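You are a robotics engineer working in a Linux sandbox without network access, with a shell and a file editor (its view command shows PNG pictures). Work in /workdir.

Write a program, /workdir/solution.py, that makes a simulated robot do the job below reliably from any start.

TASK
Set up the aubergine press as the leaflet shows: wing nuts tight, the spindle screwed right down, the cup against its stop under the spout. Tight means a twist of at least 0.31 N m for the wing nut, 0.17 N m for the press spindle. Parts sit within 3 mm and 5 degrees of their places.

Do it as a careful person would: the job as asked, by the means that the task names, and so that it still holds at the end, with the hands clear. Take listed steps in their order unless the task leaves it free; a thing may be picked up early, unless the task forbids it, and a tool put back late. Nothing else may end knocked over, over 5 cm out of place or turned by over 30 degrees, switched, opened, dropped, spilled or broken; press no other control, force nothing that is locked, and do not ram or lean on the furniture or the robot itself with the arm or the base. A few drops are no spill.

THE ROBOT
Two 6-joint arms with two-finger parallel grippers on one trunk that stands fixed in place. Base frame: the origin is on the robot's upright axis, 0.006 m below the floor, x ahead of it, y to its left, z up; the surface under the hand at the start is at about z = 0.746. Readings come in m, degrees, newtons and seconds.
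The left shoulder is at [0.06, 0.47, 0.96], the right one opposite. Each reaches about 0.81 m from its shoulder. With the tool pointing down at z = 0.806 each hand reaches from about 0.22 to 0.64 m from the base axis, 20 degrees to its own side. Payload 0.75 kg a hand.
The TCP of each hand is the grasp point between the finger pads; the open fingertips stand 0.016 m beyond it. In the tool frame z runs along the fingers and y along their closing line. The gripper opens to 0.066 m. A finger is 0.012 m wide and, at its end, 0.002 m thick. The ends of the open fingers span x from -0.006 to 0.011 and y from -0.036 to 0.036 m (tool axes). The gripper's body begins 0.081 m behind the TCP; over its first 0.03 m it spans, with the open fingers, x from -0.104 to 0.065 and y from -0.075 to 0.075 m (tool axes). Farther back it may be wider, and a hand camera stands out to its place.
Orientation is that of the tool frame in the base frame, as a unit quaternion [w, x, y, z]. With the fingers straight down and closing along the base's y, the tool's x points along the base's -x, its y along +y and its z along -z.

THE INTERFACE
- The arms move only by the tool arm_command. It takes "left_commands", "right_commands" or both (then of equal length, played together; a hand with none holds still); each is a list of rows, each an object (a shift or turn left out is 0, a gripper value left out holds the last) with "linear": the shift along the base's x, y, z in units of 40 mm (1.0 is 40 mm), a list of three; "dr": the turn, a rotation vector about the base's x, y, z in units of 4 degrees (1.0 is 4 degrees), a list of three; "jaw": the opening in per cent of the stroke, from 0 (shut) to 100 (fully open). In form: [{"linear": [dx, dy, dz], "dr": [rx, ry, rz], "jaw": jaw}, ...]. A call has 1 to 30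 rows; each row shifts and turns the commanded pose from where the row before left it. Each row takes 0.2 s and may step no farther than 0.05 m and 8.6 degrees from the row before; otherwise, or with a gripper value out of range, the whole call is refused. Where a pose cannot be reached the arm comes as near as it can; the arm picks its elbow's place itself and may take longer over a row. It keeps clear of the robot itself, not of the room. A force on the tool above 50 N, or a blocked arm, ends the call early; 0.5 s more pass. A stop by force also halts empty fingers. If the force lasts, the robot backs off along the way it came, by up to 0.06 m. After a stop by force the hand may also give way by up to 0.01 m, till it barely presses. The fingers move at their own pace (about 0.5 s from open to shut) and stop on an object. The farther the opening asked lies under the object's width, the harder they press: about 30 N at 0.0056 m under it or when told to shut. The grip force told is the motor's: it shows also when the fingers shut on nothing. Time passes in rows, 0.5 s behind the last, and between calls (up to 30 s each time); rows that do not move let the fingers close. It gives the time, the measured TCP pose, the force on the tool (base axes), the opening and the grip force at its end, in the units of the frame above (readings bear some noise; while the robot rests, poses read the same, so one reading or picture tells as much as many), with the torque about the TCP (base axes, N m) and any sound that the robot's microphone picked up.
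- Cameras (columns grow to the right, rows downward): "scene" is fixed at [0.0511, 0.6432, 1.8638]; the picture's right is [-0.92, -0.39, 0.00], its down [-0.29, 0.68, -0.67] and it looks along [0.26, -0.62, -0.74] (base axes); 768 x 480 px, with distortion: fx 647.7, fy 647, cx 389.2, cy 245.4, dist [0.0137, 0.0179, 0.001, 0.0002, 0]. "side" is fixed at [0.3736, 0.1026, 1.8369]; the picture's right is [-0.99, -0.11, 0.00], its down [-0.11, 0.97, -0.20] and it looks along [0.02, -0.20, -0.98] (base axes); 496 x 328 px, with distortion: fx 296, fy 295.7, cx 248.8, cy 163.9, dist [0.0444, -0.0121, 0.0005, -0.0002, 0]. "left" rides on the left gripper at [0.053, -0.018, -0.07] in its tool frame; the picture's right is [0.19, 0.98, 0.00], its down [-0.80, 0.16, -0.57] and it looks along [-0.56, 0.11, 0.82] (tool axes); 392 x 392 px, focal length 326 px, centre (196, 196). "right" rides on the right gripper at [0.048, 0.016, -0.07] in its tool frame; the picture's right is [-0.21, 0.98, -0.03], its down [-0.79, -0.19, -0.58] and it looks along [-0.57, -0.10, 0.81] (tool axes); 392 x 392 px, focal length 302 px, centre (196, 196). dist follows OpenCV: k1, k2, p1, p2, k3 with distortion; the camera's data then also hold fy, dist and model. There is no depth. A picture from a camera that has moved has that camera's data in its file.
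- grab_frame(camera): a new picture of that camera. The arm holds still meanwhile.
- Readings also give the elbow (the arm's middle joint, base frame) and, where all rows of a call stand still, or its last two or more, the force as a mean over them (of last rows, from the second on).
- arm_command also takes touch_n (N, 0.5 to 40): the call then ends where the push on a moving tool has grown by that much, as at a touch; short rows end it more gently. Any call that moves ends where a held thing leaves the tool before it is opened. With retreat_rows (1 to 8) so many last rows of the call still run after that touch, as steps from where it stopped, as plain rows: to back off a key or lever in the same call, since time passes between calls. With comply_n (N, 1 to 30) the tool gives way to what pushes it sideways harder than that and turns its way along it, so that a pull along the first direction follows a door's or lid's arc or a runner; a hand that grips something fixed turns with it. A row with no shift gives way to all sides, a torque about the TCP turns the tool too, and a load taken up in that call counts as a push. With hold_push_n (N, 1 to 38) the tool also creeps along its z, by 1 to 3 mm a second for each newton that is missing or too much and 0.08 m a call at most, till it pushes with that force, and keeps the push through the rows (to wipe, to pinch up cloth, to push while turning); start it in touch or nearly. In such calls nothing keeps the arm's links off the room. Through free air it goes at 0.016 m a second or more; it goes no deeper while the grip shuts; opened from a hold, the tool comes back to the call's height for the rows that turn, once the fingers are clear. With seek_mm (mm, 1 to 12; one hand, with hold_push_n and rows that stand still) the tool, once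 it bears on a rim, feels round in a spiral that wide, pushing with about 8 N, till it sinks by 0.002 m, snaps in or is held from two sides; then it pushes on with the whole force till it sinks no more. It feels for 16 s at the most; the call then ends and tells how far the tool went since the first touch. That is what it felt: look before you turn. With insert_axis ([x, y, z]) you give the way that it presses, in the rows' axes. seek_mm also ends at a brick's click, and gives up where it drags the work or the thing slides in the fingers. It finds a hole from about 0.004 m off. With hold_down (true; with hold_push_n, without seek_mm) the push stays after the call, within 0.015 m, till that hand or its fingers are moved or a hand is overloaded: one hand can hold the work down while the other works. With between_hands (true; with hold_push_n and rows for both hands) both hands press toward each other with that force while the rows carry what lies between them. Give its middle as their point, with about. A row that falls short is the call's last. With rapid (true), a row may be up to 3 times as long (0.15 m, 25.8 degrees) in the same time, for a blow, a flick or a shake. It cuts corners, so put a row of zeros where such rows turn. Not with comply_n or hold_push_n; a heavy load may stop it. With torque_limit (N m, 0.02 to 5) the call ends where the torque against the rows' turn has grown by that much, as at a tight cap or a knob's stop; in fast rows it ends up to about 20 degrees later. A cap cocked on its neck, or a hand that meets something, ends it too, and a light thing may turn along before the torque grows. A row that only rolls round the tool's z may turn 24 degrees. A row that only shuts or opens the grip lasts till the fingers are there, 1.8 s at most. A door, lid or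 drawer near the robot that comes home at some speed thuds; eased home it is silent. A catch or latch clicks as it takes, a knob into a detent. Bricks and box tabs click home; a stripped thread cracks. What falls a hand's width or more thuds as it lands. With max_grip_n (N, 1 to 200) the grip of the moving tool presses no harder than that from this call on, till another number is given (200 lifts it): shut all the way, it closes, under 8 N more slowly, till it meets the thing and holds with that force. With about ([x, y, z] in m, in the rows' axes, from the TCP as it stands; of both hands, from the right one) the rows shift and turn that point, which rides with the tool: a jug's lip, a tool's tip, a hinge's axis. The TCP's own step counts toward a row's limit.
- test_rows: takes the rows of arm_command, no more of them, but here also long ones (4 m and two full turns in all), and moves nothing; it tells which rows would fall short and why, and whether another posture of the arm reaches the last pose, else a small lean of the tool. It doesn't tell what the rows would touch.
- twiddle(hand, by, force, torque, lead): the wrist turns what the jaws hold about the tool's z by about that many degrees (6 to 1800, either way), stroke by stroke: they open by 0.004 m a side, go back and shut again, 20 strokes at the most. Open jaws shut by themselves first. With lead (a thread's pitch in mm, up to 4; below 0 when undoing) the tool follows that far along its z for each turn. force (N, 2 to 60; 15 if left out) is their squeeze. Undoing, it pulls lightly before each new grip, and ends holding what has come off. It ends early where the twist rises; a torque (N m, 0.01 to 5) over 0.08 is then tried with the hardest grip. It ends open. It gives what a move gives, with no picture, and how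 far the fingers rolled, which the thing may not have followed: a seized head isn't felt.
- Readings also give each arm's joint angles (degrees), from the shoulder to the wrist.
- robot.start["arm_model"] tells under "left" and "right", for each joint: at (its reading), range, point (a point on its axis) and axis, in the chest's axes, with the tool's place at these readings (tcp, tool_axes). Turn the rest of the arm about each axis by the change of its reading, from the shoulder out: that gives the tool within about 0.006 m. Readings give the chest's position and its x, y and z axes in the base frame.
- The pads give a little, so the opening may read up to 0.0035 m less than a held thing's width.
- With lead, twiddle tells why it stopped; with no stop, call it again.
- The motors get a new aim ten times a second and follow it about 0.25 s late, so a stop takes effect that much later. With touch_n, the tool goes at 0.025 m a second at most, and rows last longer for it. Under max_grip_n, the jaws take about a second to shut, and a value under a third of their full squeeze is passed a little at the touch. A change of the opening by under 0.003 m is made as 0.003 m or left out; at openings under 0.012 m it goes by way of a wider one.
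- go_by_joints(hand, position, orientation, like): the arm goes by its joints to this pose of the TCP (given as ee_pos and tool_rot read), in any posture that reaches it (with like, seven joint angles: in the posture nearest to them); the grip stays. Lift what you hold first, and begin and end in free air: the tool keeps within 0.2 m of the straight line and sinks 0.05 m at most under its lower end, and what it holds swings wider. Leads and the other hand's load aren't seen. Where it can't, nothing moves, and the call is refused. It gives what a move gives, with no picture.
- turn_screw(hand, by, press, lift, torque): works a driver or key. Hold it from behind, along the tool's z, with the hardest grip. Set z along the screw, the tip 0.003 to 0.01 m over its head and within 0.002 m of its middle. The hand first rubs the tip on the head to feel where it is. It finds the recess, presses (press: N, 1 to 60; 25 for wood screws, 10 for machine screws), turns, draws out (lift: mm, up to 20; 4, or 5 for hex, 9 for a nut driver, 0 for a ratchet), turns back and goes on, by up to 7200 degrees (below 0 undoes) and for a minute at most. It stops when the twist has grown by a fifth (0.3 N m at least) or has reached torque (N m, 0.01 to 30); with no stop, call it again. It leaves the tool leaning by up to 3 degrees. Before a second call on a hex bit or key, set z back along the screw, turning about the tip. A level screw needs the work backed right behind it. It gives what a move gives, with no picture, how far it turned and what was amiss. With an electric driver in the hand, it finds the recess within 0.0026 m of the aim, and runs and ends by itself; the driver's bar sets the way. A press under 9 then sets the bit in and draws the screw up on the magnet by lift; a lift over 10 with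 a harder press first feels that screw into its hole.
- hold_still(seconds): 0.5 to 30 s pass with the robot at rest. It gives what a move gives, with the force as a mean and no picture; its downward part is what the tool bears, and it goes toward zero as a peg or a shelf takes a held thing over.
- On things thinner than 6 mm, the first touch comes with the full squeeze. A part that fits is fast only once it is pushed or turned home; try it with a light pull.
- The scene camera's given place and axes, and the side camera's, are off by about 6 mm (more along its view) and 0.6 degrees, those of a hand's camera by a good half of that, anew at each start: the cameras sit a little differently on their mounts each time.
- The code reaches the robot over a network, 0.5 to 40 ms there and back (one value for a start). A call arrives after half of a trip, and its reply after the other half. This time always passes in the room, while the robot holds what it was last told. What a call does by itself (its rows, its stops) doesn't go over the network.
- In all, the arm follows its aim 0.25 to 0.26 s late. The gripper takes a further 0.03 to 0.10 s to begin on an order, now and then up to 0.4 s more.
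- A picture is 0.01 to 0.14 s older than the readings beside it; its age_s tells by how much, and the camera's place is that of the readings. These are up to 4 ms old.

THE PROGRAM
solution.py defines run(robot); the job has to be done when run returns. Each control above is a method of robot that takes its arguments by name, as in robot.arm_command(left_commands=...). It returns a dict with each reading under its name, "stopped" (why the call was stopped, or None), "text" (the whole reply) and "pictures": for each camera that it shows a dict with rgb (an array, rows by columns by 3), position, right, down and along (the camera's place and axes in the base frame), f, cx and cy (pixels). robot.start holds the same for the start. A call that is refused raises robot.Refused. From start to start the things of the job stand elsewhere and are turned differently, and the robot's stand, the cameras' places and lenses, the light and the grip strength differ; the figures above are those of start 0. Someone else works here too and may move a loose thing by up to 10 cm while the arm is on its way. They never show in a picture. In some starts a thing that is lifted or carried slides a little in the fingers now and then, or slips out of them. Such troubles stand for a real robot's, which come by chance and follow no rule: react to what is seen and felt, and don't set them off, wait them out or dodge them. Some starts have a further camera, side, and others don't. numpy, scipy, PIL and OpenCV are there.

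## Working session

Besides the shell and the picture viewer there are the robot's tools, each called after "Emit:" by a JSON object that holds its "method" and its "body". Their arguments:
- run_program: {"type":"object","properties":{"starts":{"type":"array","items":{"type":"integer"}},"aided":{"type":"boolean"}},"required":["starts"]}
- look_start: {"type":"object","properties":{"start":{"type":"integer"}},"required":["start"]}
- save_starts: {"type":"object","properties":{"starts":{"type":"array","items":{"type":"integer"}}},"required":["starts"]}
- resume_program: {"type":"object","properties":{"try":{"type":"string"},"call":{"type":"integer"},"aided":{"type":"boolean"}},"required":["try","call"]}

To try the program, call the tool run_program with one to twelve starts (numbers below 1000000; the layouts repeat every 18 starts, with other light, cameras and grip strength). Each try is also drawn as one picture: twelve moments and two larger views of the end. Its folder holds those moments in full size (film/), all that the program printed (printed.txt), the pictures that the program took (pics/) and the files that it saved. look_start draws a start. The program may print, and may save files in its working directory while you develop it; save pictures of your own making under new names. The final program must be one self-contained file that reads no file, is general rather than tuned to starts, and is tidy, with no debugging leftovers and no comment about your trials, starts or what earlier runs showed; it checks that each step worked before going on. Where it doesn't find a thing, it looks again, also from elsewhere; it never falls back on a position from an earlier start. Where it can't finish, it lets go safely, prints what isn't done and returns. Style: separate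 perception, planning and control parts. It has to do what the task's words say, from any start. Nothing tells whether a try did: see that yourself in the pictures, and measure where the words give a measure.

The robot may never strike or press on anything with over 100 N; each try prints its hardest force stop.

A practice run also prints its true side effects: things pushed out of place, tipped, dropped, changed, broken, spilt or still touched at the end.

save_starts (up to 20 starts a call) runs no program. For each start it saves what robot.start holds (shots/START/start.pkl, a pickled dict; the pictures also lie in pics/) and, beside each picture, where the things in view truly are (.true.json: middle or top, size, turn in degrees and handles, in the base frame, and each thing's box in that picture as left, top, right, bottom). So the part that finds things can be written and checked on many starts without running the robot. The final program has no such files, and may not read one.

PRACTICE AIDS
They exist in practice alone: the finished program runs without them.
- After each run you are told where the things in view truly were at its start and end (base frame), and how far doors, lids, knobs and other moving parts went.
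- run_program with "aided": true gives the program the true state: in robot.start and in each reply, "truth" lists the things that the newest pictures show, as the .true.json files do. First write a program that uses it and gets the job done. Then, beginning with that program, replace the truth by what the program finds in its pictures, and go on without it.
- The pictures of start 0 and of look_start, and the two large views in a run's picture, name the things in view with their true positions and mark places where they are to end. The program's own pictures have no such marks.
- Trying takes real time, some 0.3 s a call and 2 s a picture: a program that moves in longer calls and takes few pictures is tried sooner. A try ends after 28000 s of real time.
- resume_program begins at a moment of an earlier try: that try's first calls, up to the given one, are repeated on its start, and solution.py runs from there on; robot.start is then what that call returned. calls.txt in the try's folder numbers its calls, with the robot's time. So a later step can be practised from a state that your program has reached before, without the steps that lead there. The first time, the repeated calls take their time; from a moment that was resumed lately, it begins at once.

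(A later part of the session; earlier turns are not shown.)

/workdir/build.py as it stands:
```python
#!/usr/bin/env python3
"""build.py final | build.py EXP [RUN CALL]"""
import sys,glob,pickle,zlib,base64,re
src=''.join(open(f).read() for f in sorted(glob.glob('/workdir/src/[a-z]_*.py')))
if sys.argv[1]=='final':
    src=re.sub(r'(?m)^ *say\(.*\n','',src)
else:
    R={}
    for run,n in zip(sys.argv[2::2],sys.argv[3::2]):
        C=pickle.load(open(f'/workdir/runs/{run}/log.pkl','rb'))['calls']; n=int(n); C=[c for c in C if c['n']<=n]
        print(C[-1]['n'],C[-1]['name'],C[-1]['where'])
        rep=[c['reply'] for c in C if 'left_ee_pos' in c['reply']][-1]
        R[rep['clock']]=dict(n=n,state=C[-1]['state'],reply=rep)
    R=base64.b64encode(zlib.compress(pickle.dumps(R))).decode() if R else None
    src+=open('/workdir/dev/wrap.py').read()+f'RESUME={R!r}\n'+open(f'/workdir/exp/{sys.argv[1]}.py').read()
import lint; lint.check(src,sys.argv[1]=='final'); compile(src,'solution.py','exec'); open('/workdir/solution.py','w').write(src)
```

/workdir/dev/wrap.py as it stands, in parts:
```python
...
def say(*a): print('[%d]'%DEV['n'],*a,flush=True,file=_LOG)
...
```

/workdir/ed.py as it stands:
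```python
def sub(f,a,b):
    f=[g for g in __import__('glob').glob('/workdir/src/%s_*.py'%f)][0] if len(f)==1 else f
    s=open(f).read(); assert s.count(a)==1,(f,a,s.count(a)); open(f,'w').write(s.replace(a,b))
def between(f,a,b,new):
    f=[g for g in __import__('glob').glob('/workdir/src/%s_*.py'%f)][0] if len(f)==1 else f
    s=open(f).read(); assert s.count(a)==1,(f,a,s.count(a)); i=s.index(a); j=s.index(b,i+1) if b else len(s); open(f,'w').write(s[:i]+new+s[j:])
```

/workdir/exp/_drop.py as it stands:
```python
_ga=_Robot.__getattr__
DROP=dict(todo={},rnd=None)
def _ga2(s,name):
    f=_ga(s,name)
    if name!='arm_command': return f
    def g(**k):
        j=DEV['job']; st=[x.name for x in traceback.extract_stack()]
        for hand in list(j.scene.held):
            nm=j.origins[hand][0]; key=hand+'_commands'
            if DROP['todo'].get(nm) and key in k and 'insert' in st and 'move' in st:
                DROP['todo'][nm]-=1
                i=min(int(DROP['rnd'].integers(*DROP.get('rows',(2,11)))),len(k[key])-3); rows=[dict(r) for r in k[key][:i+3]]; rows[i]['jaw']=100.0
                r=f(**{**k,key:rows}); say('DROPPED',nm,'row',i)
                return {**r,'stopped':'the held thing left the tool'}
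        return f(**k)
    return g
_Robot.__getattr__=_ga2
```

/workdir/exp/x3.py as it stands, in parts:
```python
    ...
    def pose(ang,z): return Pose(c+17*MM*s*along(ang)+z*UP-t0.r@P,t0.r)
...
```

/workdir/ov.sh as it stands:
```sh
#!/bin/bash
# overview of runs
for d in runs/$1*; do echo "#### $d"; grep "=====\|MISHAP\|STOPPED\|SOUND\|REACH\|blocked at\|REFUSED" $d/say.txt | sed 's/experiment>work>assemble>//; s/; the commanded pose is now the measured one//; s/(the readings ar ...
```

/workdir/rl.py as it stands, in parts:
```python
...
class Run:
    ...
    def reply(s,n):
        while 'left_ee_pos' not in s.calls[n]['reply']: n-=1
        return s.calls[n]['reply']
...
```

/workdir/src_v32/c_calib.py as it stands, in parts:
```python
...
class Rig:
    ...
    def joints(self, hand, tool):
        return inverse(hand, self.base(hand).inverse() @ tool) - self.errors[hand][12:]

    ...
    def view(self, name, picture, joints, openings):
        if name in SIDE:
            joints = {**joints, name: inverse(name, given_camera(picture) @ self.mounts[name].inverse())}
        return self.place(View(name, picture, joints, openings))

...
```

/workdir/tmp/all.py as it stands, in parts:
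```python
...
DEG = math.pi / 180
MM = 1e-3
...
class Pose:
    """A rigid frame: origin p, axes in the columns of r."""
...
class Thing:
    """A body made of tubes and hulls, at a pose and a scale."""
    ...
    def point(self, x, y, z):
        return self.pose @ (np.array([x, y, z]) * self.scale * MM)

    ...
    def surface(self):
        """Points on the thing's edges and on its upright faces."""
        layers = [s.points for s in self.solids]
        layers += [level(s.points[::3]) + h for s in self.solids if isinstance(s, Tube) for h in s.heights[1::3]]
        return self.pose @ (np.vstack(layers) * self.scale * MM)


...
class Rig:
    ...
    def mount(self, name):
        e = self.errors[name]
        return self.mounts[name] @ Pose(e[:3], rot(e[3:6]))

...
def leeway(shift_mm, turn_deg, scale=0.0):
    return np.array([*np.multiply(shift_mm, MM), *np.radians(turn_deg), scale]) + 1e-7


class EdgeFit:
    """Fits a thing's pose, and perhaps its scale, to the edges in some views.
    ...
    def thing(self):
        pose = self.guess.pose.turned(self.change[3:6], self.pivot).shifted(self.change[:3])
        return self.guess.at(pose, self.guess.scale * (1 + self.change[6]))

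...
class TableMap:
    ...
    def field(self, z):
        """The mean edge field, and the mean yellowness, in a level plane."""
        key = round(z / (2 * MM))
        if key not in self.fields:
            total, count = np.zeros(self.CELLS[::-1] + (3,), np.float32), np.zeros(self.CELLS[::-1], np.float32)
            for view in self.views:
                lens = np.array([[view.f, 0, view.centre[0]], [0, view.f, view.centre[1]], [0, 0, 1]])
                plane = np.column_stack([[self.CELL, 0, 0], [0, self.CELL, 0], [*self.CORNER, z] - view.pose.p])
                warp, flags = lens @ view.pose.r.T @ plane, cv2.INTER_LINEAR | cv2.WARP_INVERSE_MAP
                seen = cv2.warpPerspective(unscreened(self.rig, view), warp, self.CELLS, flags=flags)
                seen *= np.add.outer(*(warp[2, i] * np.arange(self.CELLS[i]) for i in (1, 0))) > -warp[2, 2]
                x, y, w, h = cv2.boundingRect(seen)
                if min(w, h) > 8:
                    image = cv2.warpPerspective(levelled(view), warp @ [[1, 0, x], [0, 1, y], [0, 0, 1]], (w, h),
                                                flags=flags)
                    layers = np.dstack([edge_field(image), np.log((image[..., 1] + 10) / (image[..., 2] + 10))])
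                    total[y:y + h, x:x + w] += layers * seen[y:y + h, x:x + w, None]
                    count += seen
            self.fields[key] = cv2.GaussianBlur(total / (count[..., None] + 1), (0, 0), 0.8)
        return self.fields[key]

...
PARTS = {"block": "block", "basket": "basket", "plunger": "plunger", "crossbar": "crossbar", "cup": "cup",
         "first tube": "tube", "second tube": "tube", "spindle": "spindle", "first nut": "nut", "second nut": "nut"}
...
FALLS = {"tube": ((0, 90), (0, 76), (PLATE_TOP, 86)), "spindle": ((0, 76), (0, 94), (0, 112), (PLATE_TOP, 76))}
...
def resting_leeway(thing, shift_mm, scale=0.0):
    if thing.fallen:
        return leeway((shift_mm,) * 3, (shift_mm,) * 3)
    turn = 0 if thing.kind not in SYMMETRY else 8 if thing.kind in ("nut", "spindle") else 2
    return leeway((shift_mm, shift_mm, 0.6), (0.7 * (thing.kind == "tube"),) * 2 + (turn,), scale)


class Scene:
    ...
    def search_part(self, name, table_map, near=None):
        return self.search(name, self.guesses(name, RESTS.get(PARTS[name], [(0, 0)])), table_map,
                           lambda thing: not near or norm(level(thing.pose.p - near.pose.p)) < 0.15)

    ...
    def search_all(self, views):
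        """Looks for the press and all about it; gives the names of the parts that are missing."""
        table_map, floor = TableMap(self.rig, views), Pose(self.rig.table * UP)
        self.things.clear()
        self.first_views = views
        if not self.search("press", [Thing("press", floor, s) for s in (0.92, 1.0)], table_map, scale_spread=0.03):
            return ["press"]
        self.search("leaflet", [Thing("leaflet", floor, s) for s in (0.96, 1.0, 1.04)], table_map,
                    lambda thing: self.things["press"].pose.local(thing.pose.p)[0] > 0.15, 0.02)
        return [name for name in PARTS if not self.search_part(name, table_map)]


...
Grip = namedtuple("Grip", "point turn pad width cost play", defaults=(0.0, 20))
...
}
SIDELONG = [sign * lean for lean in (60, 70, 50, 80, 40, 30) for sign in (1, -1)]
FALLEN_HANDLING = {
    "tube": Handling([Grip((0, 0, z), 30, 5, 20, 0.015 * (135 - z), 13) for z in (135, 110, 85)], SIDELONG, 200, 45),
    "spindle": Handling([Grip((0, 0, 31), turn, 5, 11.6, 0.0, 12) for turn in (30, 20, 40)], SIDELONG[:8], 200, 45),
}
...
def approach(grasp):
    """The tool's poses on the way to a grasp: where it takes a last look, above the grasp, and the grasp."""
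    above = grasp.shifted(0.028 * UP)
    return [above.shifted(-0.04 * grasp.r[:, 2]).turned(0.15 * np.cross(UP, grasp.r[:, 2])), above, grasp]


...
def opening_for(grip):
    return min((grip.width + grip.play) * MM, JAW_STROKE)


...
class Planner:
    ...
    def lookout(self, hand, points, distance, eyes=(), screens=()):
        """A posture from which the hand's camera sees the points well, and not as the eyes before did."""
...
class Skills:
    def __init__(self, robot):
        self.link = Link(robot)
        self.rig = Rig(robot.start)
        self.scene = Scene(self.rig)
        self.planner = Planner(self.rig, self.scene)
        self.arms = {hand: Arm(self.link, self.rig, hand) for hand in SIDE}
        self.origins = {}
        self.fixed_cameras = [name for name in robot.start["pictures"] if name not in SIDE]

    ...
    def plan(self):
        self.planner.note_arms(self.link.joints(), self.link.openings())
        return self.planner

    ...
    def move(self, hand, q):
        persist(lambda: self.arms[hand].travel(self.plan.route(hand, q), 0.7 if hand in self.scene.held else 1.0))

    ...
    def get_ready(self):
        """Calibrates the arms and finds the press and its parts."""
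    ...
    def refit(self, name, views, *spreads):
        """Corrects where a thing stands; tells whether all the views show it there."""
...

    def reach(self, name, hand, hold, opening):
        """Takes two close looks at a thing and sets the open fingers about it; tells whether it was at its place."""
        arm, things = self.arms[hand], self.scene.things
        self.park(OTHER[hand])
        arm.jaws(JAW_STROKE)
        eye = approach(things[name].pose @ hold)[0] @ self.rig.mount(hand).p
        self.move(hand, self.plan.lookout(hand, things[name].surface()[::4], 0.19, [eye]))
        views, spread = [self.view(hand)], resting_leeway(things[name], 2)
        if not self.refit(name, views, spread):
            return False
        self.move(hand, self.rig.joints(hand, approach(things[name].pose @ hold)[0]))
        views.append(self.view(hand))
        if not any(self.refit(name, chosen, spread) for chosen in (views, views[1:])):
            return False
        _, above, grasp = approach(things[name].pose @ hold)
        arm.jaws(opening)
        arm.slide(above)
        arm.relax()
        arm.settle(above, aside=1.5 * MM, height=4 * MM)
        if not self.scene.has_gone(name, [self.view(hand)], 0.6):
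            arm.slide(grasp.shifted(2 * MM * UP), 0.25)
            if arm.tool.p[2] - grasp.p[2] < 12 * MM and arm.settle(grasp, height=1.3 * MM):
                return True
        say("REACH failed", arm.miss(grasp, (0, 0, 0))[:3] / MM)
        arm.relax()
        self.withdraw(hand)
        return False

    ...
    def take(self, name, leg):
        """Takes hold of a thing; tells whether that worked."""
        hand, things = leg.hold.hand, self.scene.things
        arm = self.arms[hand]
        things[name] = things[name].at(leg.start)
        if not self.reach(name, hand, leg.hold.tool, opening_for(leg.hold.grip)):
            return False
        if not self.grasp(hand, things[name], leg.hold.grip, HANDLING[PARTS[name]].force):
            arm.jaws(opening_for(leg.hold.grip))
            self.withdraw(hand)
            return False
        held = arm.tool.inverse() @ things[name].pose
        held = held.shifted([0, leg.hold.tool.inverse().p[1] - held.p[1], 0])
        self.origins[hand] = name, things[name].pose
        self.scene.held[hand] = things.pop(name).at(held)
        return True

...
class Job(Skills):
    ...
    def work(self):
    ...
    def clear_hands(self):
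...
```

View /workdir/tmp/a.png

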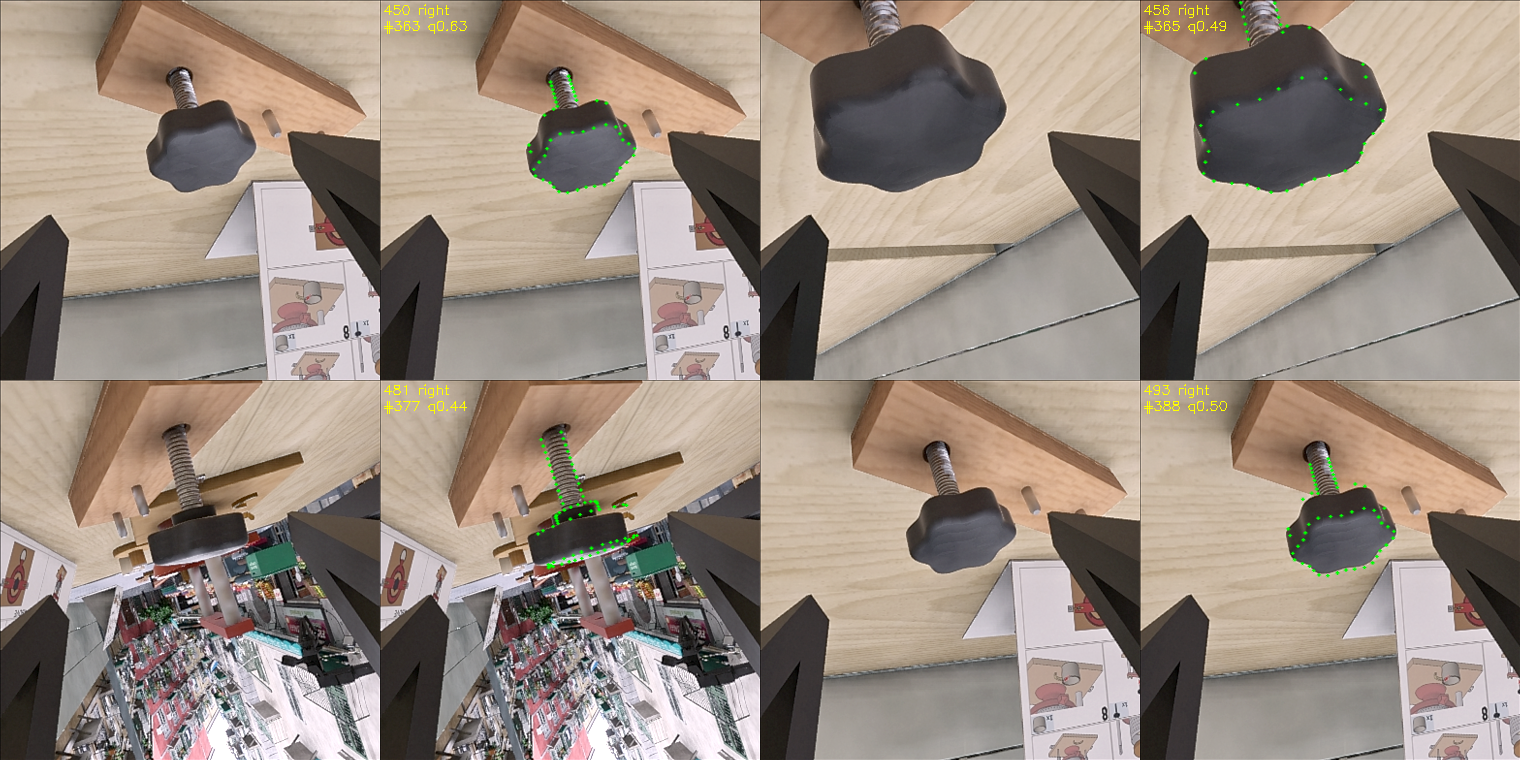

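```bash
cd /workdir && cat > tmp/e.py <<'EOF'
from ed import *
sub('f','(60, 70, 50, 80, 40, 30)','(60, 70, 54, 80, 40, 30)')
sub('f','Grip((0, 0, 31), turn','Grip((0, 0, 28), turn')
sub('d','''            self.fields[key] = cv2.GaussianBlur(''','''            self.fields = dict(list(self.fields.items())[-9:])
            self.fields[key] = cv2.GaussianBlur(''')
sub('e','''        self.first_views = views
''','''        self.first_views = [view.uncached() for view in views]
''')
sub('h','''        self.origins = {}
''','''        self.origins, self.poor_eyes = {}, {}
''')
sub('h','''        self.move(hand, self.plan.lookout(hand, things[name].surface()[::4], 0.19, [eye]))
        views, spread = [self.view(hand)], resting_leeway(things[name], 2)
        if not self.refit(name, views, spread):
            return False
        self.move(hand, self.rig.joints(hand, approach(things[name].pose @ hold)[0]))
        views.append(self.view(hand))
        if not any(self.refit(name, chosen, spread) for chosen in (views, views[1:])):
            return False
''','''        self.move(hand, self.plan.lookout(hand, things[name].surface()[::4], 0.19, [eye, *self.poor_eyes.pop(name, ())]))
        views, spreads = [self.view(hand)], [resting_leeway(things[name], 2)]
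        if things[name].kind in FALLS:  # a tall part may lean in its holder
            spreads.append(spreads[0] + leeway((4, 4, 0.5), (4, 4, 0)))
        if not any(self.refit(name, views, spread) for spread in spreads):
            self.poor_eyes[name] = [views[0].pose.p]
            return False
        self.move(hand, self.rig.joints(hand, approach(things[name].pose @ hold)[0]))
        views.append(self.view(hand))
        if not any(self.refit(name, chosen, spread) for spread in spreads for chosen in (views, views[1:])):
            return False
''')
EOF
PYTHONPATH=. python3 tmp/e.py; sed -n '/^class View/,/^class Rig/p' src/c_calib.py
```

```text
class View:
    """One picture as an ideal pinhole camera takes it, with the arms' state at that time."""

    def __init__(self, name, picture, joints, openings):
        self.name, self.joints, self.openings = name, joints, openings
        self.rgb = np.ascontiguousarray(picture["rgb"], np.uint8)
        self.size = np.array(self.rgb.shape[1::-1])
        self.given_f = self.f = float(picture["f"])
        self.centre = np.array([picture["cx"], picture["cy"]], float) - 0.5
        self.pose = given_camera(picture)
        self.cache = {}
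        if picture.get("dist") is not None:
            ideal = np.array([[self.f, 0, self.centre[0]], [0, self.f, self.centre[1]], [0, 0, 1]])
            real = ideal.copy()
            real[1, 1] = picture.get("fy", self.f)
            maps = cv2.initUndistortRectifyMap(real, np.array(picture["dist"], float), None, ideal,
                                               tuple(map(int, self.size)), cv2.CV_32FC1)
            self.rgb = cv2.remap(self.rgb, *maps, cv2.INTER_CUBIC, borderMode=cv2.BORDER_REPLICATE)

    def project(self, points):
        c = self.pose.local(points)
        pixels = self.centre + self.f * c[..., :2] / np.maximum(c[..., 2:], 1e-3)
        return np.where(c[..., 2:] > 0.01, pixels, -1e4)

    def rays(self, pixels):
        flat = (pixels - self.centre) / self.f
        return unit(np.concatenate([flat, np.ones_like(flat[..., :1])], -1) @ self.pose.r.T)

    def contains(self, pixels, margin=3):
        return np.all((pixels >= margin) & (pixels <= self.size - 1 - margin), axis=-1)

    def derivative(self, points):
        """Pixel motion for each metre that the points move, n x 2 x 3."""
        c = self.pose.local(points)
        z = np.maximum(c[:, 2], 0.02)
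        d = np.zeros((len(c), 2, 3))
        d[:, 0, 0] = d[:, 1, 1] = 1 / z
        d[:, :, 2] = -c[:, :2] / z[:, None] ** 2
        return self.f * d @ self.pose.r.T


class Rig:
```

```bash
cd /workdir && cat > tmp/e.py <<'EOF'
from ed import *
sub('e','''        self.first_views = [view.uncached() for view in views]
''','''        self.first_views = views
''')
sub('e','''        return [name for name in PARTS if not self.search_part(name, table_map)]
''','''        missing = [name for name in PARTS if not self.search_part(name, table_map)]
        for view in views:
            view.cache.clear()
        return missing
''')
sub('h','def reach(self, name, hand, hold, opening):','def reach(self, name, hand, hold, opening, may_lean=False):')
sub('h','''        eye = approach(things[name].pose @ hold)[0] @ self.rig.mount(hand).p
        self.move(hand, self.plan.lookout(hand, things[name].surface()[::4], 0.19, [eye, *self.poor_eyes.pop(name, ())]))
''','''        eyes = [approach(things[name].pose @ hold)[0] @ self.rig.mount(hand).p, *self.poor_eyes.pop(name, ())]
        self.move(hand, self.plan.lookout(hand, things[name].surface()[::4], 0.19, eyes))
''')
sub('h','''        if things[name].kind in FALLS:  # a tall part may lean in its holder
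''','''        if may_lean:
''')
sub('h','''leg.hold.tool, opening_for(leg.hold.grip)):''','''leg.hold.tool, opening_for(leg.hold.grip), may_lean=PARTS[name] in FALLS):''')
EOF
PYTHONPATH=. python3 tmp/e.py
cat > tmp/x.py <<'EOF'
from rl import *
R=Run('035_start9')
for i,f in enumerate(R.fits):
    if f['guess'][0]=='spindle' and len(f['views'])==1 and not f['hand']:
        rig=R.rig(f['n']); g=Thing(f['guess'][0],Pose(*f['guess'][1:3]),f['guess'][3]); o=[Thing(t[0],Pose(t[1],t[2]),t[3]) for t in f['others']]
        e=EdgeFit(rig,g,[R.view(f['views'][0],rig)],f['spread']+leeway((4,4,0.5),(4,4,0)),o)
        print(i,'%.2f -> %.2f'%(f['quality'],e.quality),'tilt %.1f'%(e.thing.pose.tilt/DEG),e.thing.point(0,0,47.4)/MM,e.thing.point(0,0,87)/MM)
EOF
./py tmp/x.py
cp exp/_drop.py exp/drop3.py; cat >> exp/drop3.py <<'EOF'
def experiment(j):
    DROP['rnd']=np.random.default_rng(int(j.link.reply['pictures']['scene']['rgb'].sum())); DROP['rows']=(3,10)
    DROP['todo']={'spindle':1}
    try:
        j.get_ready()
        j.work(); print('DONE')
    finally:
        j.clear_hands()
        import resource
        j.view('scene'); say('clock %.0f'%j.link.reply['clock'],'rss',resource.getrusage(resource.RUSAGE_SELF).ru_maxrss//1024)
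EOF
python3 build.py drop3
```

```text
363 0.63 -> 0.67 tilt 1.8 [ 526.52 -447.56  797.36] [ 527.64 -447.21  835.53]
365 0.49 -> 0.54 tilt 1.1 [ 528.11 -444.63  796.83] [ 528.23 -445.39  835.01]
377 0.44 -> 0.70 tilt 5.2 [ 531.82 -447.47  796.51] [ 535.19 -446.65  834.54]
388 0.50 -> 0.64 tilt 5.5 [ 532.16 -445.86  796.19] [ 535.65 -444.81  834.2 ]
399 0.48 -> 0.74 tilt 4.8 [ 531.99 -446.89  796.89] [ 535.12 -446.09  834.94]
410 0.44 -> 0.72 tilt 5.1 [ 532.08 -447.37  797.08] [ 535.38 -446.53  835.11]
421 0.47 -> 0.72 tilt 5.1 [ 532.27 -447.14  796.96] [ 535.56 -446.28  835.  ]
432 0.47 -> 0.71 tilt 5.8 [ 533.   -446.29  796.3 ] [ 536.55 -444.71  834.29]
443 0.46 -> 0.73 tilt 5.1 [ 532.03 -447.14  796.94] [ 535.34 -446.29  834.97]
454 0.49 -> 0.75 tilt 4.9 [ 532.19 -447.52  797.04] [ 535.38 -446.79  835.08]
465 0.51 -> 0.73 tilt 5.0 [ 531.98 -447.3   797.04] [ 535.24 -446.59  835.08]
476 0.46 -> 0.71 tilt 4.7 [ 531.78 -447.66  797.07] [ 534.85 -447.06  835.12]
487 0.49 -> 0.71 tilt 4.9 [ 531.65 -448.18  796.94] [ 534.84 -447.48  834.99]
498 0.49 -> 0.73 tilt 4.7 [ 531.92 -447.41  797.01] [ 534.97 -446.8   835.07]
509 0.46 -> 0.73 tilt 5.1 [ 531.91 -447.52  797.22] [ 535.22 -446.68  835.25]
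ATTR? {'RUSAGE_SELF', '_replace', 'getrusage', 'ru_maxrss', 'detectAndCompute', 'pt'}
```

Emit:
{"method": "run_program", "body": {"starts": [27,29,30,31,32,33,36,37], "aided": true}}

```text
start 27: the program ran to its end; ended at 2337 s after 1460 calls; force stops 0; side effects: none; picture: runs/036_start27/film.png
truly, at the start (base frame, m): press basket middle [0.527, 0.127, 0.785], turned -65.0 degrees; wooden plunger middle [0.66, 0.046, 0.769], turned -95.0 degrees; spacer tube middle [0.576, -0.33, 0.854], turned 102.0 degrees; spacer tube middle [0.571, -0.362, 0.854], turned -37.0 degrees; crossbar middle [0.375, -0.39, 0.755], turned -80.0 degrees; drip cup middle [0.703, 0.176, 0.766], turned -60.0 degrees; wing nut middle [0.452, 0.177, 0.757], turned -51.0 degrees; wing nut middle [0.427, 0.131, 0.757], turned -135.0 degrees; press spindle middle [0.526, -0.45, 0.798], turned 128.0 degrees; peg block middle [0.556, -0.4, 0.773], turned -121.0 degrees
truly, at the end (base frame, m): press basket middle [0.543, -0.125, 0.856], turned -102.0 degrees; wooden plunger middle [0.544, -0.125, 0.89], turned -176.0 degrees; spacer tube middle [0.525, -0.21, 0.838], turned 104.0 degrees; spacer tube middle [0.559, -0.038, 0.838], turned -125.0 degrees; crossbar middle [0.543, -0.124, 0.923], turned 79.0 degrees; drip cup middle [0.703, 0.176, 0.766], turned -60.0 degrees; wing nut middle [0.526, -0.211, 0.939], turned -28.0 degrees; wing nut middle [0.559, -0.038, 0.939], turned 0.0 degrees; press spindle middle [0.426, -0.218, 0.769], turned 34.0 degrees; peg block middle [0.557, -0.4, 0.773], turned -121.0 degrees
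The basket is in place.
The plunger is in place.
The first tube is in place.
The second tube is in place.
The crossbar is in place.
The first nut is tight.
The second nut is tight.
FAILED 1460 Trouble('no hand can carry the spindle from where it lies') work>assemble>assemble>bring

start 29: the program ran to its end; ended at 2655 s after 1621 calls; force stops 0; side effects: none; picture: runs/036_start29/film.png
truly, at the start (base frame, m): press basket middle [0.39, 0.181, 0.786], turned -95.0 degrees; wooden plunger middle [0.649, 0.133, 0.769], turned -65.0 degrees; spacer tube middle [0.642, -0.331, 0.851], turned 114.0 degrees; spacer tube middle [0.632, -0.385, 0.851], turned 49.0 degrees; crossbar middle [0.466, -0.33, 0.757], turned -93.0 degrees; drip cup middle [0.612, 0.276, 0.767], turned -36.0 degrees; wing nut middle [0.424, 0.327, 0.759], turned -91.0 degrees; wing nut middle [0.531, 0.258, 0.759], turned -76.0 degrees; press spindle middle [0.629, -0.434, 0.797], turned -68.0 degrees
truly, at the end (base frame, m): press basket middle [0.563, -0.057, 0.853], turned 145.0 degrees; wooden plunger middle [0.564, -0.058, 0.886], turned -46.0 degrees; spacer tube middle [0.564, -0.141, 0.836], turned 135.0 degrees; spacer tube middle [0.564, 0.027, 0.836], turned 173.0 degrees; crossbar middle [0.563, -0.057, 0.917], turned -90.0 degrees; drip cup middle [0.467, -0.056, 0.783], turned -13.0 degrees; wing nut middle [0.564, -0.141, 0.933], turned -119.0 degrees; wing nut middle [0.564, 0.027, 0.933], turned -15.0 degrees; press spindle middle [0.563, -0.057, 0.952], turned -171.0 degrees
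The basket is in place.
The plunger is in place.
The first tube is in place.
The second tube is in place.
The crossbar is in place.
The first nut is tight.
The second nut is tight.
The spindle is tight.
The cup is in place.
DONE

start 30: the program ran to its end; ended at 2672 s after 1585 calls; force stops 0; side effects: none; picture: runs/036_start30/film.png
truly, at the start (base frame, m): press basket middle [0.491, 0.196, 0.778], turned -65.0 degrees; wooden plunger middle [0.702, 0.18, 0.762], turned -96.0 degrees; spacer tube middle [0.571, -0.245, 0.843], turned -167.0 degrees; spacer tube middle [0.576, -0.282, 0.843], turned 90.0 degrees; crossbar middle [0.382, -0.374, 0.749], turned -109.0 degrees; drip cup middle [0.576, 0.215, 0.76], turned -67.0 degrees; wing nut middle [0.497, 0.328, 0.752], turned -96.0 degrees; wing nut middle [0.636, 0.302, 0.752], turned -158.0 degrees; press spindle middle [0.615, -0.358, 0.79], turned 150.0 degrees
truly, at the end (base frame, m): press basket middle [0.562, -0.06, 0.845], turned -20.0 degrees; wooden plunger middle [0.564, -0.061, 0.877], turned -93.0 degrees; spacer tube middle [0.552, -0.142, 0.828], turned -85.0 degrees; spacer tube middle [0.575, 0.022, 0.828], turned 112.0 degrees; crossbar middle [0.563, -0.06, 0.908], turned -98.0 degrees; drip cup middle [0.469, -0.047, 0.774], turned -112.0 degrees; wing nut middle [0.575, 0.022, 0.923], turned 131.0 degrees; wing nut middle [0.552, -0.143, 0.923], turned -161.0 degrees; press spindle middle [0.563, -0.06, 0.942], turned 61.0 degrees
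The basket is in place.
The plunger is in place.
The first tube is in place.
The second tube is in place.
The crossbar is in place.
The first nut is tight.
The second nut is tight.
The spindle is tight.
The cup is in place.
DONE

start 31: the program ran to its end; ended at 2621 s after 1517 calls; force stops 0; side effects: none; picture: runs/036_start31/film.png
truly, at the start (base frame, m): press basket middle [0.422, 0.184, 0.788], turned -102.0 degrees; wooden plunger middle [0.553, 0.226, 0.771], turned -109.0 degrees; spacer tube middle [0.572, -0.237, 0.855], turned 151.0 degrees; spacer tube middle [0.567, -0.302, 0.855], turned 74.0 degrees; crossbar middle [0.379, -0.224, 0.758], turned -76.0 degrees; drip cup middle [0.644, 0.364, 0.768], turned -45.0 degrees; wing nut middle [0.436, 0.278, 0.76], turned -97.0 degrees; wing nut middle [0.492, 0.292, 0.76], turned -106.0 degrees; press spindle middle [0.614, -0.368, 0.8], turned 13.0 degrees
truly, at the end (base frame, m): press basket middle [0.551, -0.032, 0.857], turned -28.0 degrees; wooden plunger middle [0.551, -0.032, 0.891], turned -173.0 degrees; spacer tube middle [0.543, -0.118, 0.84], turned 165.0 degrees; spacer tube middle [0.559, 0.056, 0.84], turned 118.0 degrees; crossbar middle [0.551, -0.031, 0.924], turned 85.0 degrees; drip cup middle [0.45, -0.022, 0.784], turned -100.0 degrees; wing nut middle [0.543, -0.118, 0.94], turned -147.0 degrees; wing nut middle [0.558, 0.056, 0.94], turned -26.0 degrees; press spindle middle [0.551, -0.031, 0.959], turned 175.0 degrees
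The basket is in place.
The plunger is in place.
The first tube is in place.
The second tube is in place.
The crossbar is in place.
The first nut is tight.
The second nut is tight.
The spindle is tight.
The cup is in place.
DONE

start 32: the program ran to its end; ended at 2739 s after 1522 calls; force stops 0; side effects: none; picture: runs/036_start32/film.png
truly, at the start (base frame, m): press basket middle [0.465, 0.197, 0.771], turned -139.0 degrees; wooden plunger middle [0.636, 0.17, 0.754], turned -124.0 degrees; spacer tube middle [0.548, -0.324, 0.839], turned 163.0 degrees; spacer tube middle [0.522, -0.364, 0.839], turned -27.0 degrees; crossbar middle [0.369, -0.275, 0.741], turned -98.0 degrees; drip cup middle [0.68, 0.279, 0.752], turned -124.0 degrees; wing nut middle [0.375, 0.243, 0.743], turned -70.0 degrees; wing nut middle [0.568, 0.201, 0.743], turned -76.0 degrees; press spindle middle [0.512, -0.431, 0.783], turned 139.0 degrees
truly, at the end (base frame, m): press basket middle [0.553, -0.032, 0.841], turned 73.0 degrees; wooden plunger middle [0.554, -0.033, 0.874], turned -137.0 degrees; spacer tube middle [0.547, -0.12, 0.823], turned 107.0 degrees; spacer tube middle [0.56, 0.053, 0.823], turned -36.0 degrees; crossbar middle [0.553, -0.032, 0.907], turned 86.0 degrees; drip cup middle [0.68, 0.279, 0.752], turned -124.0 degrees; wing nut middle [0.547, -0.12, 0.923], turned -170.0 degrees; wing nut middle [0.56, 0.054, 0.923], turned -60.0 degrees; press spindle middle [0.451, -0.322, 0.748], turned 61.0 degrees
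The basket is in place.
The plunger is in place.
The first tube is in place.
The second tube is in place.
The crossbar is in place.
The first nut is tight.
The second nut is tight.
FAILED 1522 Trouble('no hand can carry the spindle from where it lies') work>assemble>assemble>bring

start 33: the program ran to its end; ended at 2392 s after 1389 calls; force stops 0; side effects: none; picture: runs/036_start33/film.png
truly, at the start (base frame, m): press basket middle [0.39, 0.061, 0.774], turned -88.0 degrees; wooden plunger middle [0.657, 0.092, 0.757], turned -68.0 degrees; spacer tube middle [0.583, -0.295, 0.842], turned -116.0 degrees; spacer tube middle [0.607, -0.326, 0.842], turned -108.0 degrees; crossbar middle [0.45, -0.332, 0.744], turned -141.0 degrees; drip cup middle [0.538, 0.186, 0.755], turned -128.0 degrees; wing nut middle [0.453, 0.208, 0.746], turned -70.0 degrees; wing nut middle [0.643, 0.224, 0.746], turned -72.0 degrees; press spindle middle [0.619, -0.415, 0.786], turned 82.0 degrees
truly, at the end (base frame, m): press basket middle [0.564, -0.076, 0.844], turned 166.0 degrees; wooden plunger middle [0.565, -0.076, 0.877], turned -105.0 degrees; spacer tube middle [0.576, 0.009, 0.826], turned -126.0 degrees; spacer tube middle [0.556, -0.164, 0.826], turned -25.0 degrees; crossbar middle [0.565, -0.077, 0.91], turned -97.0 degrees; drip cup middle [0.538, 0.186, 0.755], turned -128.0 degrees; wing nut middle [0.555, -0.164, 0.926], turned 122.0 degrees; wing nut middle [0.575, 0.01, 0.926], turned -125.0 degrees; press spindle middle [0.669, -0.198, 0.781], turned -145.0 degrees
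The basket is in place.
The plunger is in place.
The first tube is in place.
The second tube is in place.
The crossbar is in place.
The first nut is tight.
The second nut is tight.
FAILED 1389 Trouble('the spindle is not to be found') work>assemble>assemble>find

start 36: the program ran to its end; ended at 1394 s after 806 calls; force stops 0; side effects: none; picture: runs/036_start36/film.png
truly, at the start (base frame, m): press basket middle [0.42, 0.106, 0.787], turned -104.0 degrees; wooden plunger middle [0.544, 0.041, 0.769], turned -104.0 degrees; spacer tube middle [0.493, -0.375, 0.858], turned -11.0 degrees; spacer tube middle [0.515, -0.437, 0.858], turned 5.0 degrees; crossbar middle [0.285, -0.41, 0.756], turned -109.0 degrees; drip cup middle [0.664, 0.166, 0.767], turned -133.0 degrees; wing nut middle [0.497, 0.164, 0.758], turned -104.0 degrees; wing nut middle [0.646, 0.079, 0.758], turned -132.0 degrees; press spindle middle [0.584, -0.49, 0.8], turned -133.0 degrees; peg block middle [0.542, -0.447, 0.774], turned -46.0 degrees
truly, at the end (base frame, m): press basket middle [0.533, -0.168, 0.86], turned -144.0 degrees; wooden plunger middle [0.534, -0.169, 0.895], turned -136.0 degrees; spacer tube middle [0.515, -0.258, 0.841], turned 12.0 degrees; spacer tube middle [0.549, -0.08, 0.841], turned -89.0 degrees; crossbar middle [0.533, -0.169, 0.929], turned 79.0 degrees; drip cup middle [0.664, 0.166, 0.767], turned -133.0 degrees; wing nut middle [0.55, -0.08, 0.946], turned 69.0 degrees; wing nut middle [0.646, 0.079, 0.758], turned -132.0 degrees; press spindle middle [0.584, -0.49, 0.8], turned -133.0 degrees; peg block middle [0.542, -0.447, 0.774], turned -46.0 degrees
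The basket is in place.
The plunger is in place.
The first tube is in place.
The second tube is in place.
The crossbar is in place.
The first nut is tight.
FAILED 806 Trouble('no hand can carry the second nut from where it lies') work>assemble>assemble>bring

start 37: the program ran to its end; ended at 2544 s after 1528 calls; force stops 0; side effects: none; picture: runs/036_start37/film.png
truly, at the start (base frame, m): press basket middle [0.434, 0.27, 0.787], turned -88.0 degrees; wooden plunger middle [0.599, 0.257, 0.771], turned -132.0 degrees; spacer tube middle [0.595, -0.256, 0.854], turned -71.0 degrees; spacer tube middle [0.608, -0.285, 0.854], turned -45.0 degrees; crossbar middle [0.411, -0.335, 0.758], turned -99.0 degrees; drip cup middle [0.698, 0.388, 0.768], turned -85.0 degrees; wing nut middle [0.534, 0.389, 0.76], turned -93.0 degrees; wing nut middle [0.414, 0.369, 0.76], turned -86.0 degrees; press spindle middle [0.558, -0.359, 0.799], turned -144.0 degrees
truly, at the end (base frame, m): press basket middle [0.552, 0.022, 0.856], turned 173.0 degrees; wooden plunger middle [0.55, 0.023, 0.889], turned 169.0 degrees; spacer tube middle [0.549, 0.108, 0.838], turned 25.0 degrees; spacer tube middle [0.554, -0.062, 0.838], turned 40.0 degrees; crossbar middle [0.552, 0.023, 0.921], turned -88.0 degrees; drip cup middle [0.453, 0.02, 0.783], turned -103.0 degrees; wing nut middle [0.549, 0.109, 0.937], turned -72.0 degrees; wing nut middle [0.554, -0.062, 0.937], turned 7.0 degrees; press spindle middle [0.552, 0.023, 0.956], turned -45.0 degrees
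The basket is in place.
The plunger is in place.
The first tube is in place.
The second tube is in place.
The crossbar is in place.
The first nut is tight.
The second nut is tight.
The spindle is tight.
The cup is in place.
DONE
```

```bash
cd /workdir; grep -h rss runs/036*/say.txt; for s in 27 29 30 31 32 33 37; do echo "#### $s"; grep -v -E "fit#|SOUND|binds|=====|wrench|stroke" runs/036_start$s/say.txt | grep -v "^ " | sed -n '/DROPPED/,/LEG cup/p' | awk '!/dropped\?/ || ($NF+0)<0.4' | cut -c1-140 | head -30; done; ./ov.sh 036 700
```

```text
[1460] clock 2307 rss 594
[1621] clock 2655 rss 431
[1585] clock 2672 rss 434
[1517] clock 2621 rss 601
[1522] clock 2709 rss 567
[1389] clock 2362 rss 578
[806] clock 1394 rss 432
[1528] clock 2544 rss 430
#### 27
[1388] DROPPED spindle row 5
[1389] MISHAP the right arm was stopped: the held thing left the tool
[1459] dropped? [ 432.57 -215.38  763.93] tilt 86 q0.63 n657 before 0.27
[1459] dropped? [ 431.11 -214.87  768.77] tilt 89 q0.65 n768 before 0.24
[1459] dropped? [ 431.2  -214.97  768.84] tilt 87 q0.69 n750 before 0.24
[1459] MISHAP no hand can carry the spindle from where it lies
[1459] MISHAP no hand can carry the spindle from where it lies
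[1459] MISHAP no hand can carry the spindle from where it lies
[1459] MISHAP no hand can carry the spindle from where it lies
[1460] clock 2307 rss 594
[1460] Traceback (most recent call last):
<run_path>.Trouble: no hand can carry the spindle from where it lies

[1460] real time 2136 s, cpu 193 s
#### 29
[1157] DROPPED spindle row 3
[1158] MISHAP the right arm was stopped: the held thing left the tool
[1173] LEG spindle right 0.62  lean 46 cant 0 ((0, 0, 87), 30)
[1186] opening 44.6 for 46.2
[1187] load 0.7 [0.628, -0.434, 0.846] yaw -74.0 tilt 1 z [0.801, 0.891]
[1208] left -8.2 [0.564, -0.057, 0.96] yaw -71.0 tilt 0 z [0.915, 1.004]
[1209] righted from 2.3 to 0.2 [0.563, -0.057, 0.96] yaw -71.0 tilt 0 z [0.915, 1.004]
[1211] engage -45 risen -0.0 [0.563, -0.057, 0.96] yaw -116.0 tilt 0 z [0.915, 1.004] 0.0446
[1222] CHECK spindle [-0.44  0.18 -9.52] tilt 0.3 [0.563, -0.057, 0.96] yaw -116.0 tilt 0 z [0.915, 1.004]
[1222] STANCE right [51.  39.5] 39
[1234] opening 45.2 for 46.2
[1246] opening 45.5 for 46.2
[1257] opening 45.2 for 46.2
[1266] opening 45.2 for 46.2
[1278] opening 45.2 for 46.2
[1289] opening 45.2 for 46.2
[1299] opening 45.5 for 46.2
[1309] opening 45.2 for 46.2
[1319] opening 45.2 for 46.2
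[1328] opening 45.2 for 46.2
[1338] opening 45.2 for 46.2
[1347] opening 45.2 for 46.2
[1357] opening 45.2 for 46.2
[1367] opening 45.5 for 46.2
[1378] opening 45.2 for 46.2
[1390] opening 45.2 for 46.2
[1399] opening 45.2 for 46.2
[1408] opening 45.5 for 46.2
[1420] opening 45.2 for 46.2
[1430] opening 45.2 for 46.2
#### 30
[1141] DROPPED spindle row 3
[1142] MISHAP the right arm was stopped: the held thing left the tool
[1157] LEG spindle right 0.51  lean 39 cant 0 ((0, 0, 87), 30)
[1171] opening 44.2 for 45.6
[1172] load 1.0 [0.61, -0.357, 0.835] yaw 151.0 tilt 6 z [0.788, 0.881]
[1198] left -9.7 [0.563, -0.06, 0.95] yaw -138.0 tilt 0 z [0.906, 0.994]
[1199] righted from 1.8 to 0.2 [0.563, -0.06, 0.95] yaw -138.0 tilt 0 z [0.906, 0.994]
[1201] engage -40 risen 0.3 [0.563, -0.06, 0.95] yaw -178.0 tilt 0 z [0.906, 0.994] 0.0442
[1212] CHECK spindle [-0.16 -0.24 -9.51] tilt 0.3 [0.563, -0.06, 0.95] yaw -178.0 tilt 0 z [0.906, 0.994]
[1212] STANCE right [42.  39.4] 39
[1224] opening 44.8 for 45.6
[1233] opening 44.6 for 45.6
[1242] opening 44.8 for 45.6
[1252] opening 44.6 for 45.6
[1261] opening 44.5 for 45.6
[1271] opening 44.8 for 45.6
[1280] opening 44.8 for 45.6
[1289] opening 44.5 for 45.6
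[1298] opening 44.8 for 45.6
[1307] opening 44.5 for 45.6
[1317] opening 44.6 for 45.6
[1326] opening 44.5 for 45.6
[1336] opening 44.6 for 45.6
[1345] opening 44.5 for 45.6
[1354] opening 44.8 for 45.6
[1363] opening 44.5 for 45.6
[1372] opening 44.8 for 45.6
[1381] opening 44.9 for 45.6
[1390] opening 44.8 for 45.6
[1399] opening 44.5 for 45.6
#### 31
[1031] DROPPED spindle row 3
[1032] MISHAP the right arm was stopped: the held thing left the tool
[1102] dropped? [ 636.65 -476.95  763.79] tilt 77 q0.64 n924 before 0.27
[1102] dropped? [ 635.49 -476.16  765.6 ] tilt 80 q0.63 n921 before 0.27
[1102] dropped? [ 636.55 -476.84  763.95] tilt 78 q0.65 n921 before 0.27
[1102] LEG spindle right 1.08  lean 80 cant 0 ((0, 0, 28), 20)
[1115] opening 10.1 for 11.1
[1116] load 0.7 [0.636, -0.481, 0.812] yaw -94.0 tilt 76 z [0.778, 0.845]
[1138] left -10.0 [0.551, -0.031, 0.968] yaw -81.0 tilt 0 z [0.922, 1.014]
[1140] engage -30 risen 0.3 [0.551, -0.031, 0.968] yaw -111.0 tilt 0 z [0.922, 1.014] 0.0101
[1152] CHECK spindle [ -0.15   0.08 -10.52] tilt 0.2 [0.551, -0.031, 0.968] yaw -111.0 tilt 0 z [0.922, 1.014]
[1152] STANCE right [48.   42.09] 42
[1164] opening 46.4 for 47.7
[1174] opening 46.8 for 47.7
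[1184] opening 46.8 for 47.7
[1193] opening 46.4 for 47.7
[1202] opening 46.4 for 47.7
[1212] opening 46.8 for 47.7
[1222] opening 46.8 for 47.7
[1231] opening 46.4 for 47.7
[1241] opening 46.8 for 47.7
[1251] opening 46.4 for 47.7
[1260] opening 46.8 for 47.7
[1270] opening 46.4 for 47.7
[1279] opening 46.4 for 47.7
[1288] opening 46.4 for 47.7
[1298] opening 46.4 for 47.7
[1308] opening 46.4 for 47.7
[1317] opening 46.8 for 47.7
[1326] opening 46.4 for 47.7
#### 32
[1128] DROPPED spindle row 5
[1129] MISHAP the right arm was stopped: the held thing left the tool
[1200] dropped? [ 465.11 -344.    746.78] tilt 78 q0.65 n652 before 0.21
[1200] LEG spindle right 1.03  lean 70 cant 0 ((0, 0, 28), 30)
[1213] opening 9.9 for 11.0
[1214] load 1.3 [0.464, -0.345, 0.795] yaw 45.0 tilt 76 z [0.761, 0.829]
[1252] MISHAP the spindle does not go into its seat
[1319] LEG spindle right 0.89  lean 70 cant 0 ((0, 0, 28), 30)
[1386] dropped? [ 451.22 -322.64  746.72] tilt 77 q0.67 n703 before 0.21
[1386] LEG spindle right 0.74  lean 70 cant 0 ((0, 0, 28), 30)
[1454] dropped? [ 451.33 -322.69  746.9 ] tilt 77 q0.68 n665 before 0.21
[1454] LEG spindle right 0.69  lean 70 cant 0 ((0, 0, 28), 20)
[1521] dropped? [ 451.58 -322.86  745.99] tilt 78 q0.68 n739 before 0.20
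[1521] dropped? [ 451.56 -323.06  748.45] tilt 77 q0.74 n687 before 0.20
[1521] dropped? [ 451.52 -323.1   748.7 ] tilt 77 q0.76 n691 before 0.20
[1521] MISHAP no hand can carry the spindle from where it lies
[1521] MISHAP no hand can carry the spindle from where it lies
[1521] MISHAP no hand can carry the spindle from where it lies
[1522] clock 2709 rss 567
[1522] Traceback (most recent call last):
<run_path>.Trouble: no hand can carry the spindle from where it lies

[1522] real time 2511 s, cpu 344 s
#### 33
[1122] DROPPED spindle row 6
[1123] MISHAP the right arm was stopped: the held thing left the tool
[1193] MISHAP the spindle is not to be found
[1258] MISHAP the spindle is not to be found
[1323] MISHAP the spindle is not to be found
[1388] MISHAP the spindle is not to be found
[1389] clock 2362 rss 578
[1389] Traceback (most recent call last):
<run_path>.Trouble: the spindle is not to be found

[1389] real time 2184 s, cpu 342 s
#### 37
[1121] DROPPED spindle row 5
[1122] MISHAP the right arm was stopped: the held thing left the tool
[1137] LEG spindle right 1.15  lean 53 cant 0 ((0, 0, 87), 30)
[1151] opening 45.1 for 46.8
[1152] load 0.0 [0.562, -0.36, 0.851] yaw -143.0 tilt 5 z [0.802, 0.899]
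[1170] left -10.4 [0.552, 0.023, 0.963] yaw -70.0 tilt 0 z [0.918, 1.009]
[1171] righted from 1.8 to 0.4 [0.552, 0.023, 0.963] yaw -71.0 tilt 0 z [0.918, 1.009]
[1173] engage -25 risen 0.1 [0.552, 0.023, 0.963] yaw -96.0 tilt 0 z [0.918, 1.008] 0.045
[1184] CHECK spindle [ -0.37  -0.65 -11.13] tilt 0.7 [0.552, 0.023, 0.963] yaw -96.0 tilt 0 z [0.918, 1.008]
[1184] STANCE left [ 48.   -42.06] -42
[1196] opening 45.4 for 46.8
[1204] opening 45.4 for 46.8
[1213] opening 45.4 for 46.8
[1222] opening 45.8 for 46.8
[1231] opening 45.4 for 46.8
[1240] opening 45.4 for 46.8
[1249] opening 45.4 for 46.8
[1258] opening 45.6 for 46.8
[1267] opening 45.4 for 46.8
[1278] opening 45.8 for 46.8
[1287] opening 45.8 for 46.8
[1296] opening 45.6 for 46.8
[1305] opening 45.4 for 46.8
[1315] opening 45.4 for 46.8
[1324] opening 45.4 for 46.8
[1333] opening 45.4 for 46.8
[1342] opening 45.4 for 46.8
[1351] opening 45.4 for 46.8
[1360] opening 45.4 for 46.8
[1370] opening 45.4 for 46.8
#### runs/036_start27
[59] basket 114 | [150] plunger 305 | [294] first tube 567 | [354] second tube 683 | [412] crossbar 788 | [464] first nut 880 | [571] MISHAP the first nut does not go into its seat | [997] second nut 1648 | [1372] spindle 2148 | [1389] MISHAP the right arm was stopped: the held thing left the tool | [1459] MISHAP no hand can carry the spindle from where it lies
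#### runs/036_start29
[59] basket 112 | [157] plunger 320 | [206] first tube 410 | [303] second tube 597 | [356] crossbar 696 | [407] first nut 785 | [771] second nut 1248 | [1140] spindle 1736 | [1158] MISHAP the right arm was stopped: the held thing left the tool | [1566] cup 2549
#### runs/036_start30
[59] basket 116 | [182] plunger 375 | [230] first tube 472 | [327] second tube 669 | [382] crossbar 774 | [438] first nut 873 | [789] second nut 1332 | [1112] STOPPED (right hand): the arm was blocked (hand on something outside) tighten>screw_nut>force_on>press_home>nudge>g | [1122] spindle 1786 | [1142] MISHAP the right arm was stopped: the held thing left the tool | [1535] cup 2576
#### runs/036_start31
[58] basket 116 | [104] plunger 242 | [160] first tube 336 | [262] second tube 531 | [320] crossbar 639 | [372] first nut 734 | [672] second nut 1135 | [1015] spindle 1610 | [1032] MISHAP the right arm was stopped: the held thing left the tool | [1468] cup 2522
#### runs/036_start32
[59] basket 117 | [183] plunger 384 | [252] first tube 512 | [350] second tube 710 | [410] crossbar 830 | [464] first nut 929 | [789] second nut 1357 | [1110] spindle 1803 | [1129] MISHAP the right arm was stopped: the held thing left the tool | [1252] MISHAP the spindle does not go into its seat | [1521] MISHAP no hand can carry the spindle from where it lies
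#### runs/036_start33
[59] basket 114 | [168] plunger 340 | [222] first tube 442 | [236] STOPPED (right hand): the held thing left the tool bring>hoist>lift>slide>g | [237] MISHAP the right arm was stopped: (right hand): the held thing left the tool | [363] second tube 697 | [425] crossbar 809 | [475] first nut 902 | [770] second nut 1284 | [1106] spindle 1736 | [1123] MISHAP the right arm was stopped: the held thing left the tool | [1193] MISHAP the spindle is not to be found
#### runs/036_start36
[58] basket 109 | [149] plunger 301 | [198] first tube 382 | [253] second tube 493 | [309] crossbar 598 | [325] STOPPED (right hand): the held thing left the tool bring>insert>move>g | [326] MISHAP the right arm was stopped: (right hand): the held thing left the tool | [359] STOPPED (right hand): the held thing left the tool bring>insert>move>g | [360] MISHAP the right arm was stopped: (right hand): the held thing left the tool | [434] first nut 824 | [792] second nut 1333 | [792] MISHAP no hand can carry the second nut from where it lies
#### runs/036_start37
[58] basket 111 | [109] plunger 239 | [222] first tube 411 | [318] second tube 598 | [371] crossbar 701 | [465] first nut 877 | [760] second nut 1253 | [1105] spindle 1720 | [1122] MISHAP the right arm was stopped: the held thing left the tool | [1475] cup 2442
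```

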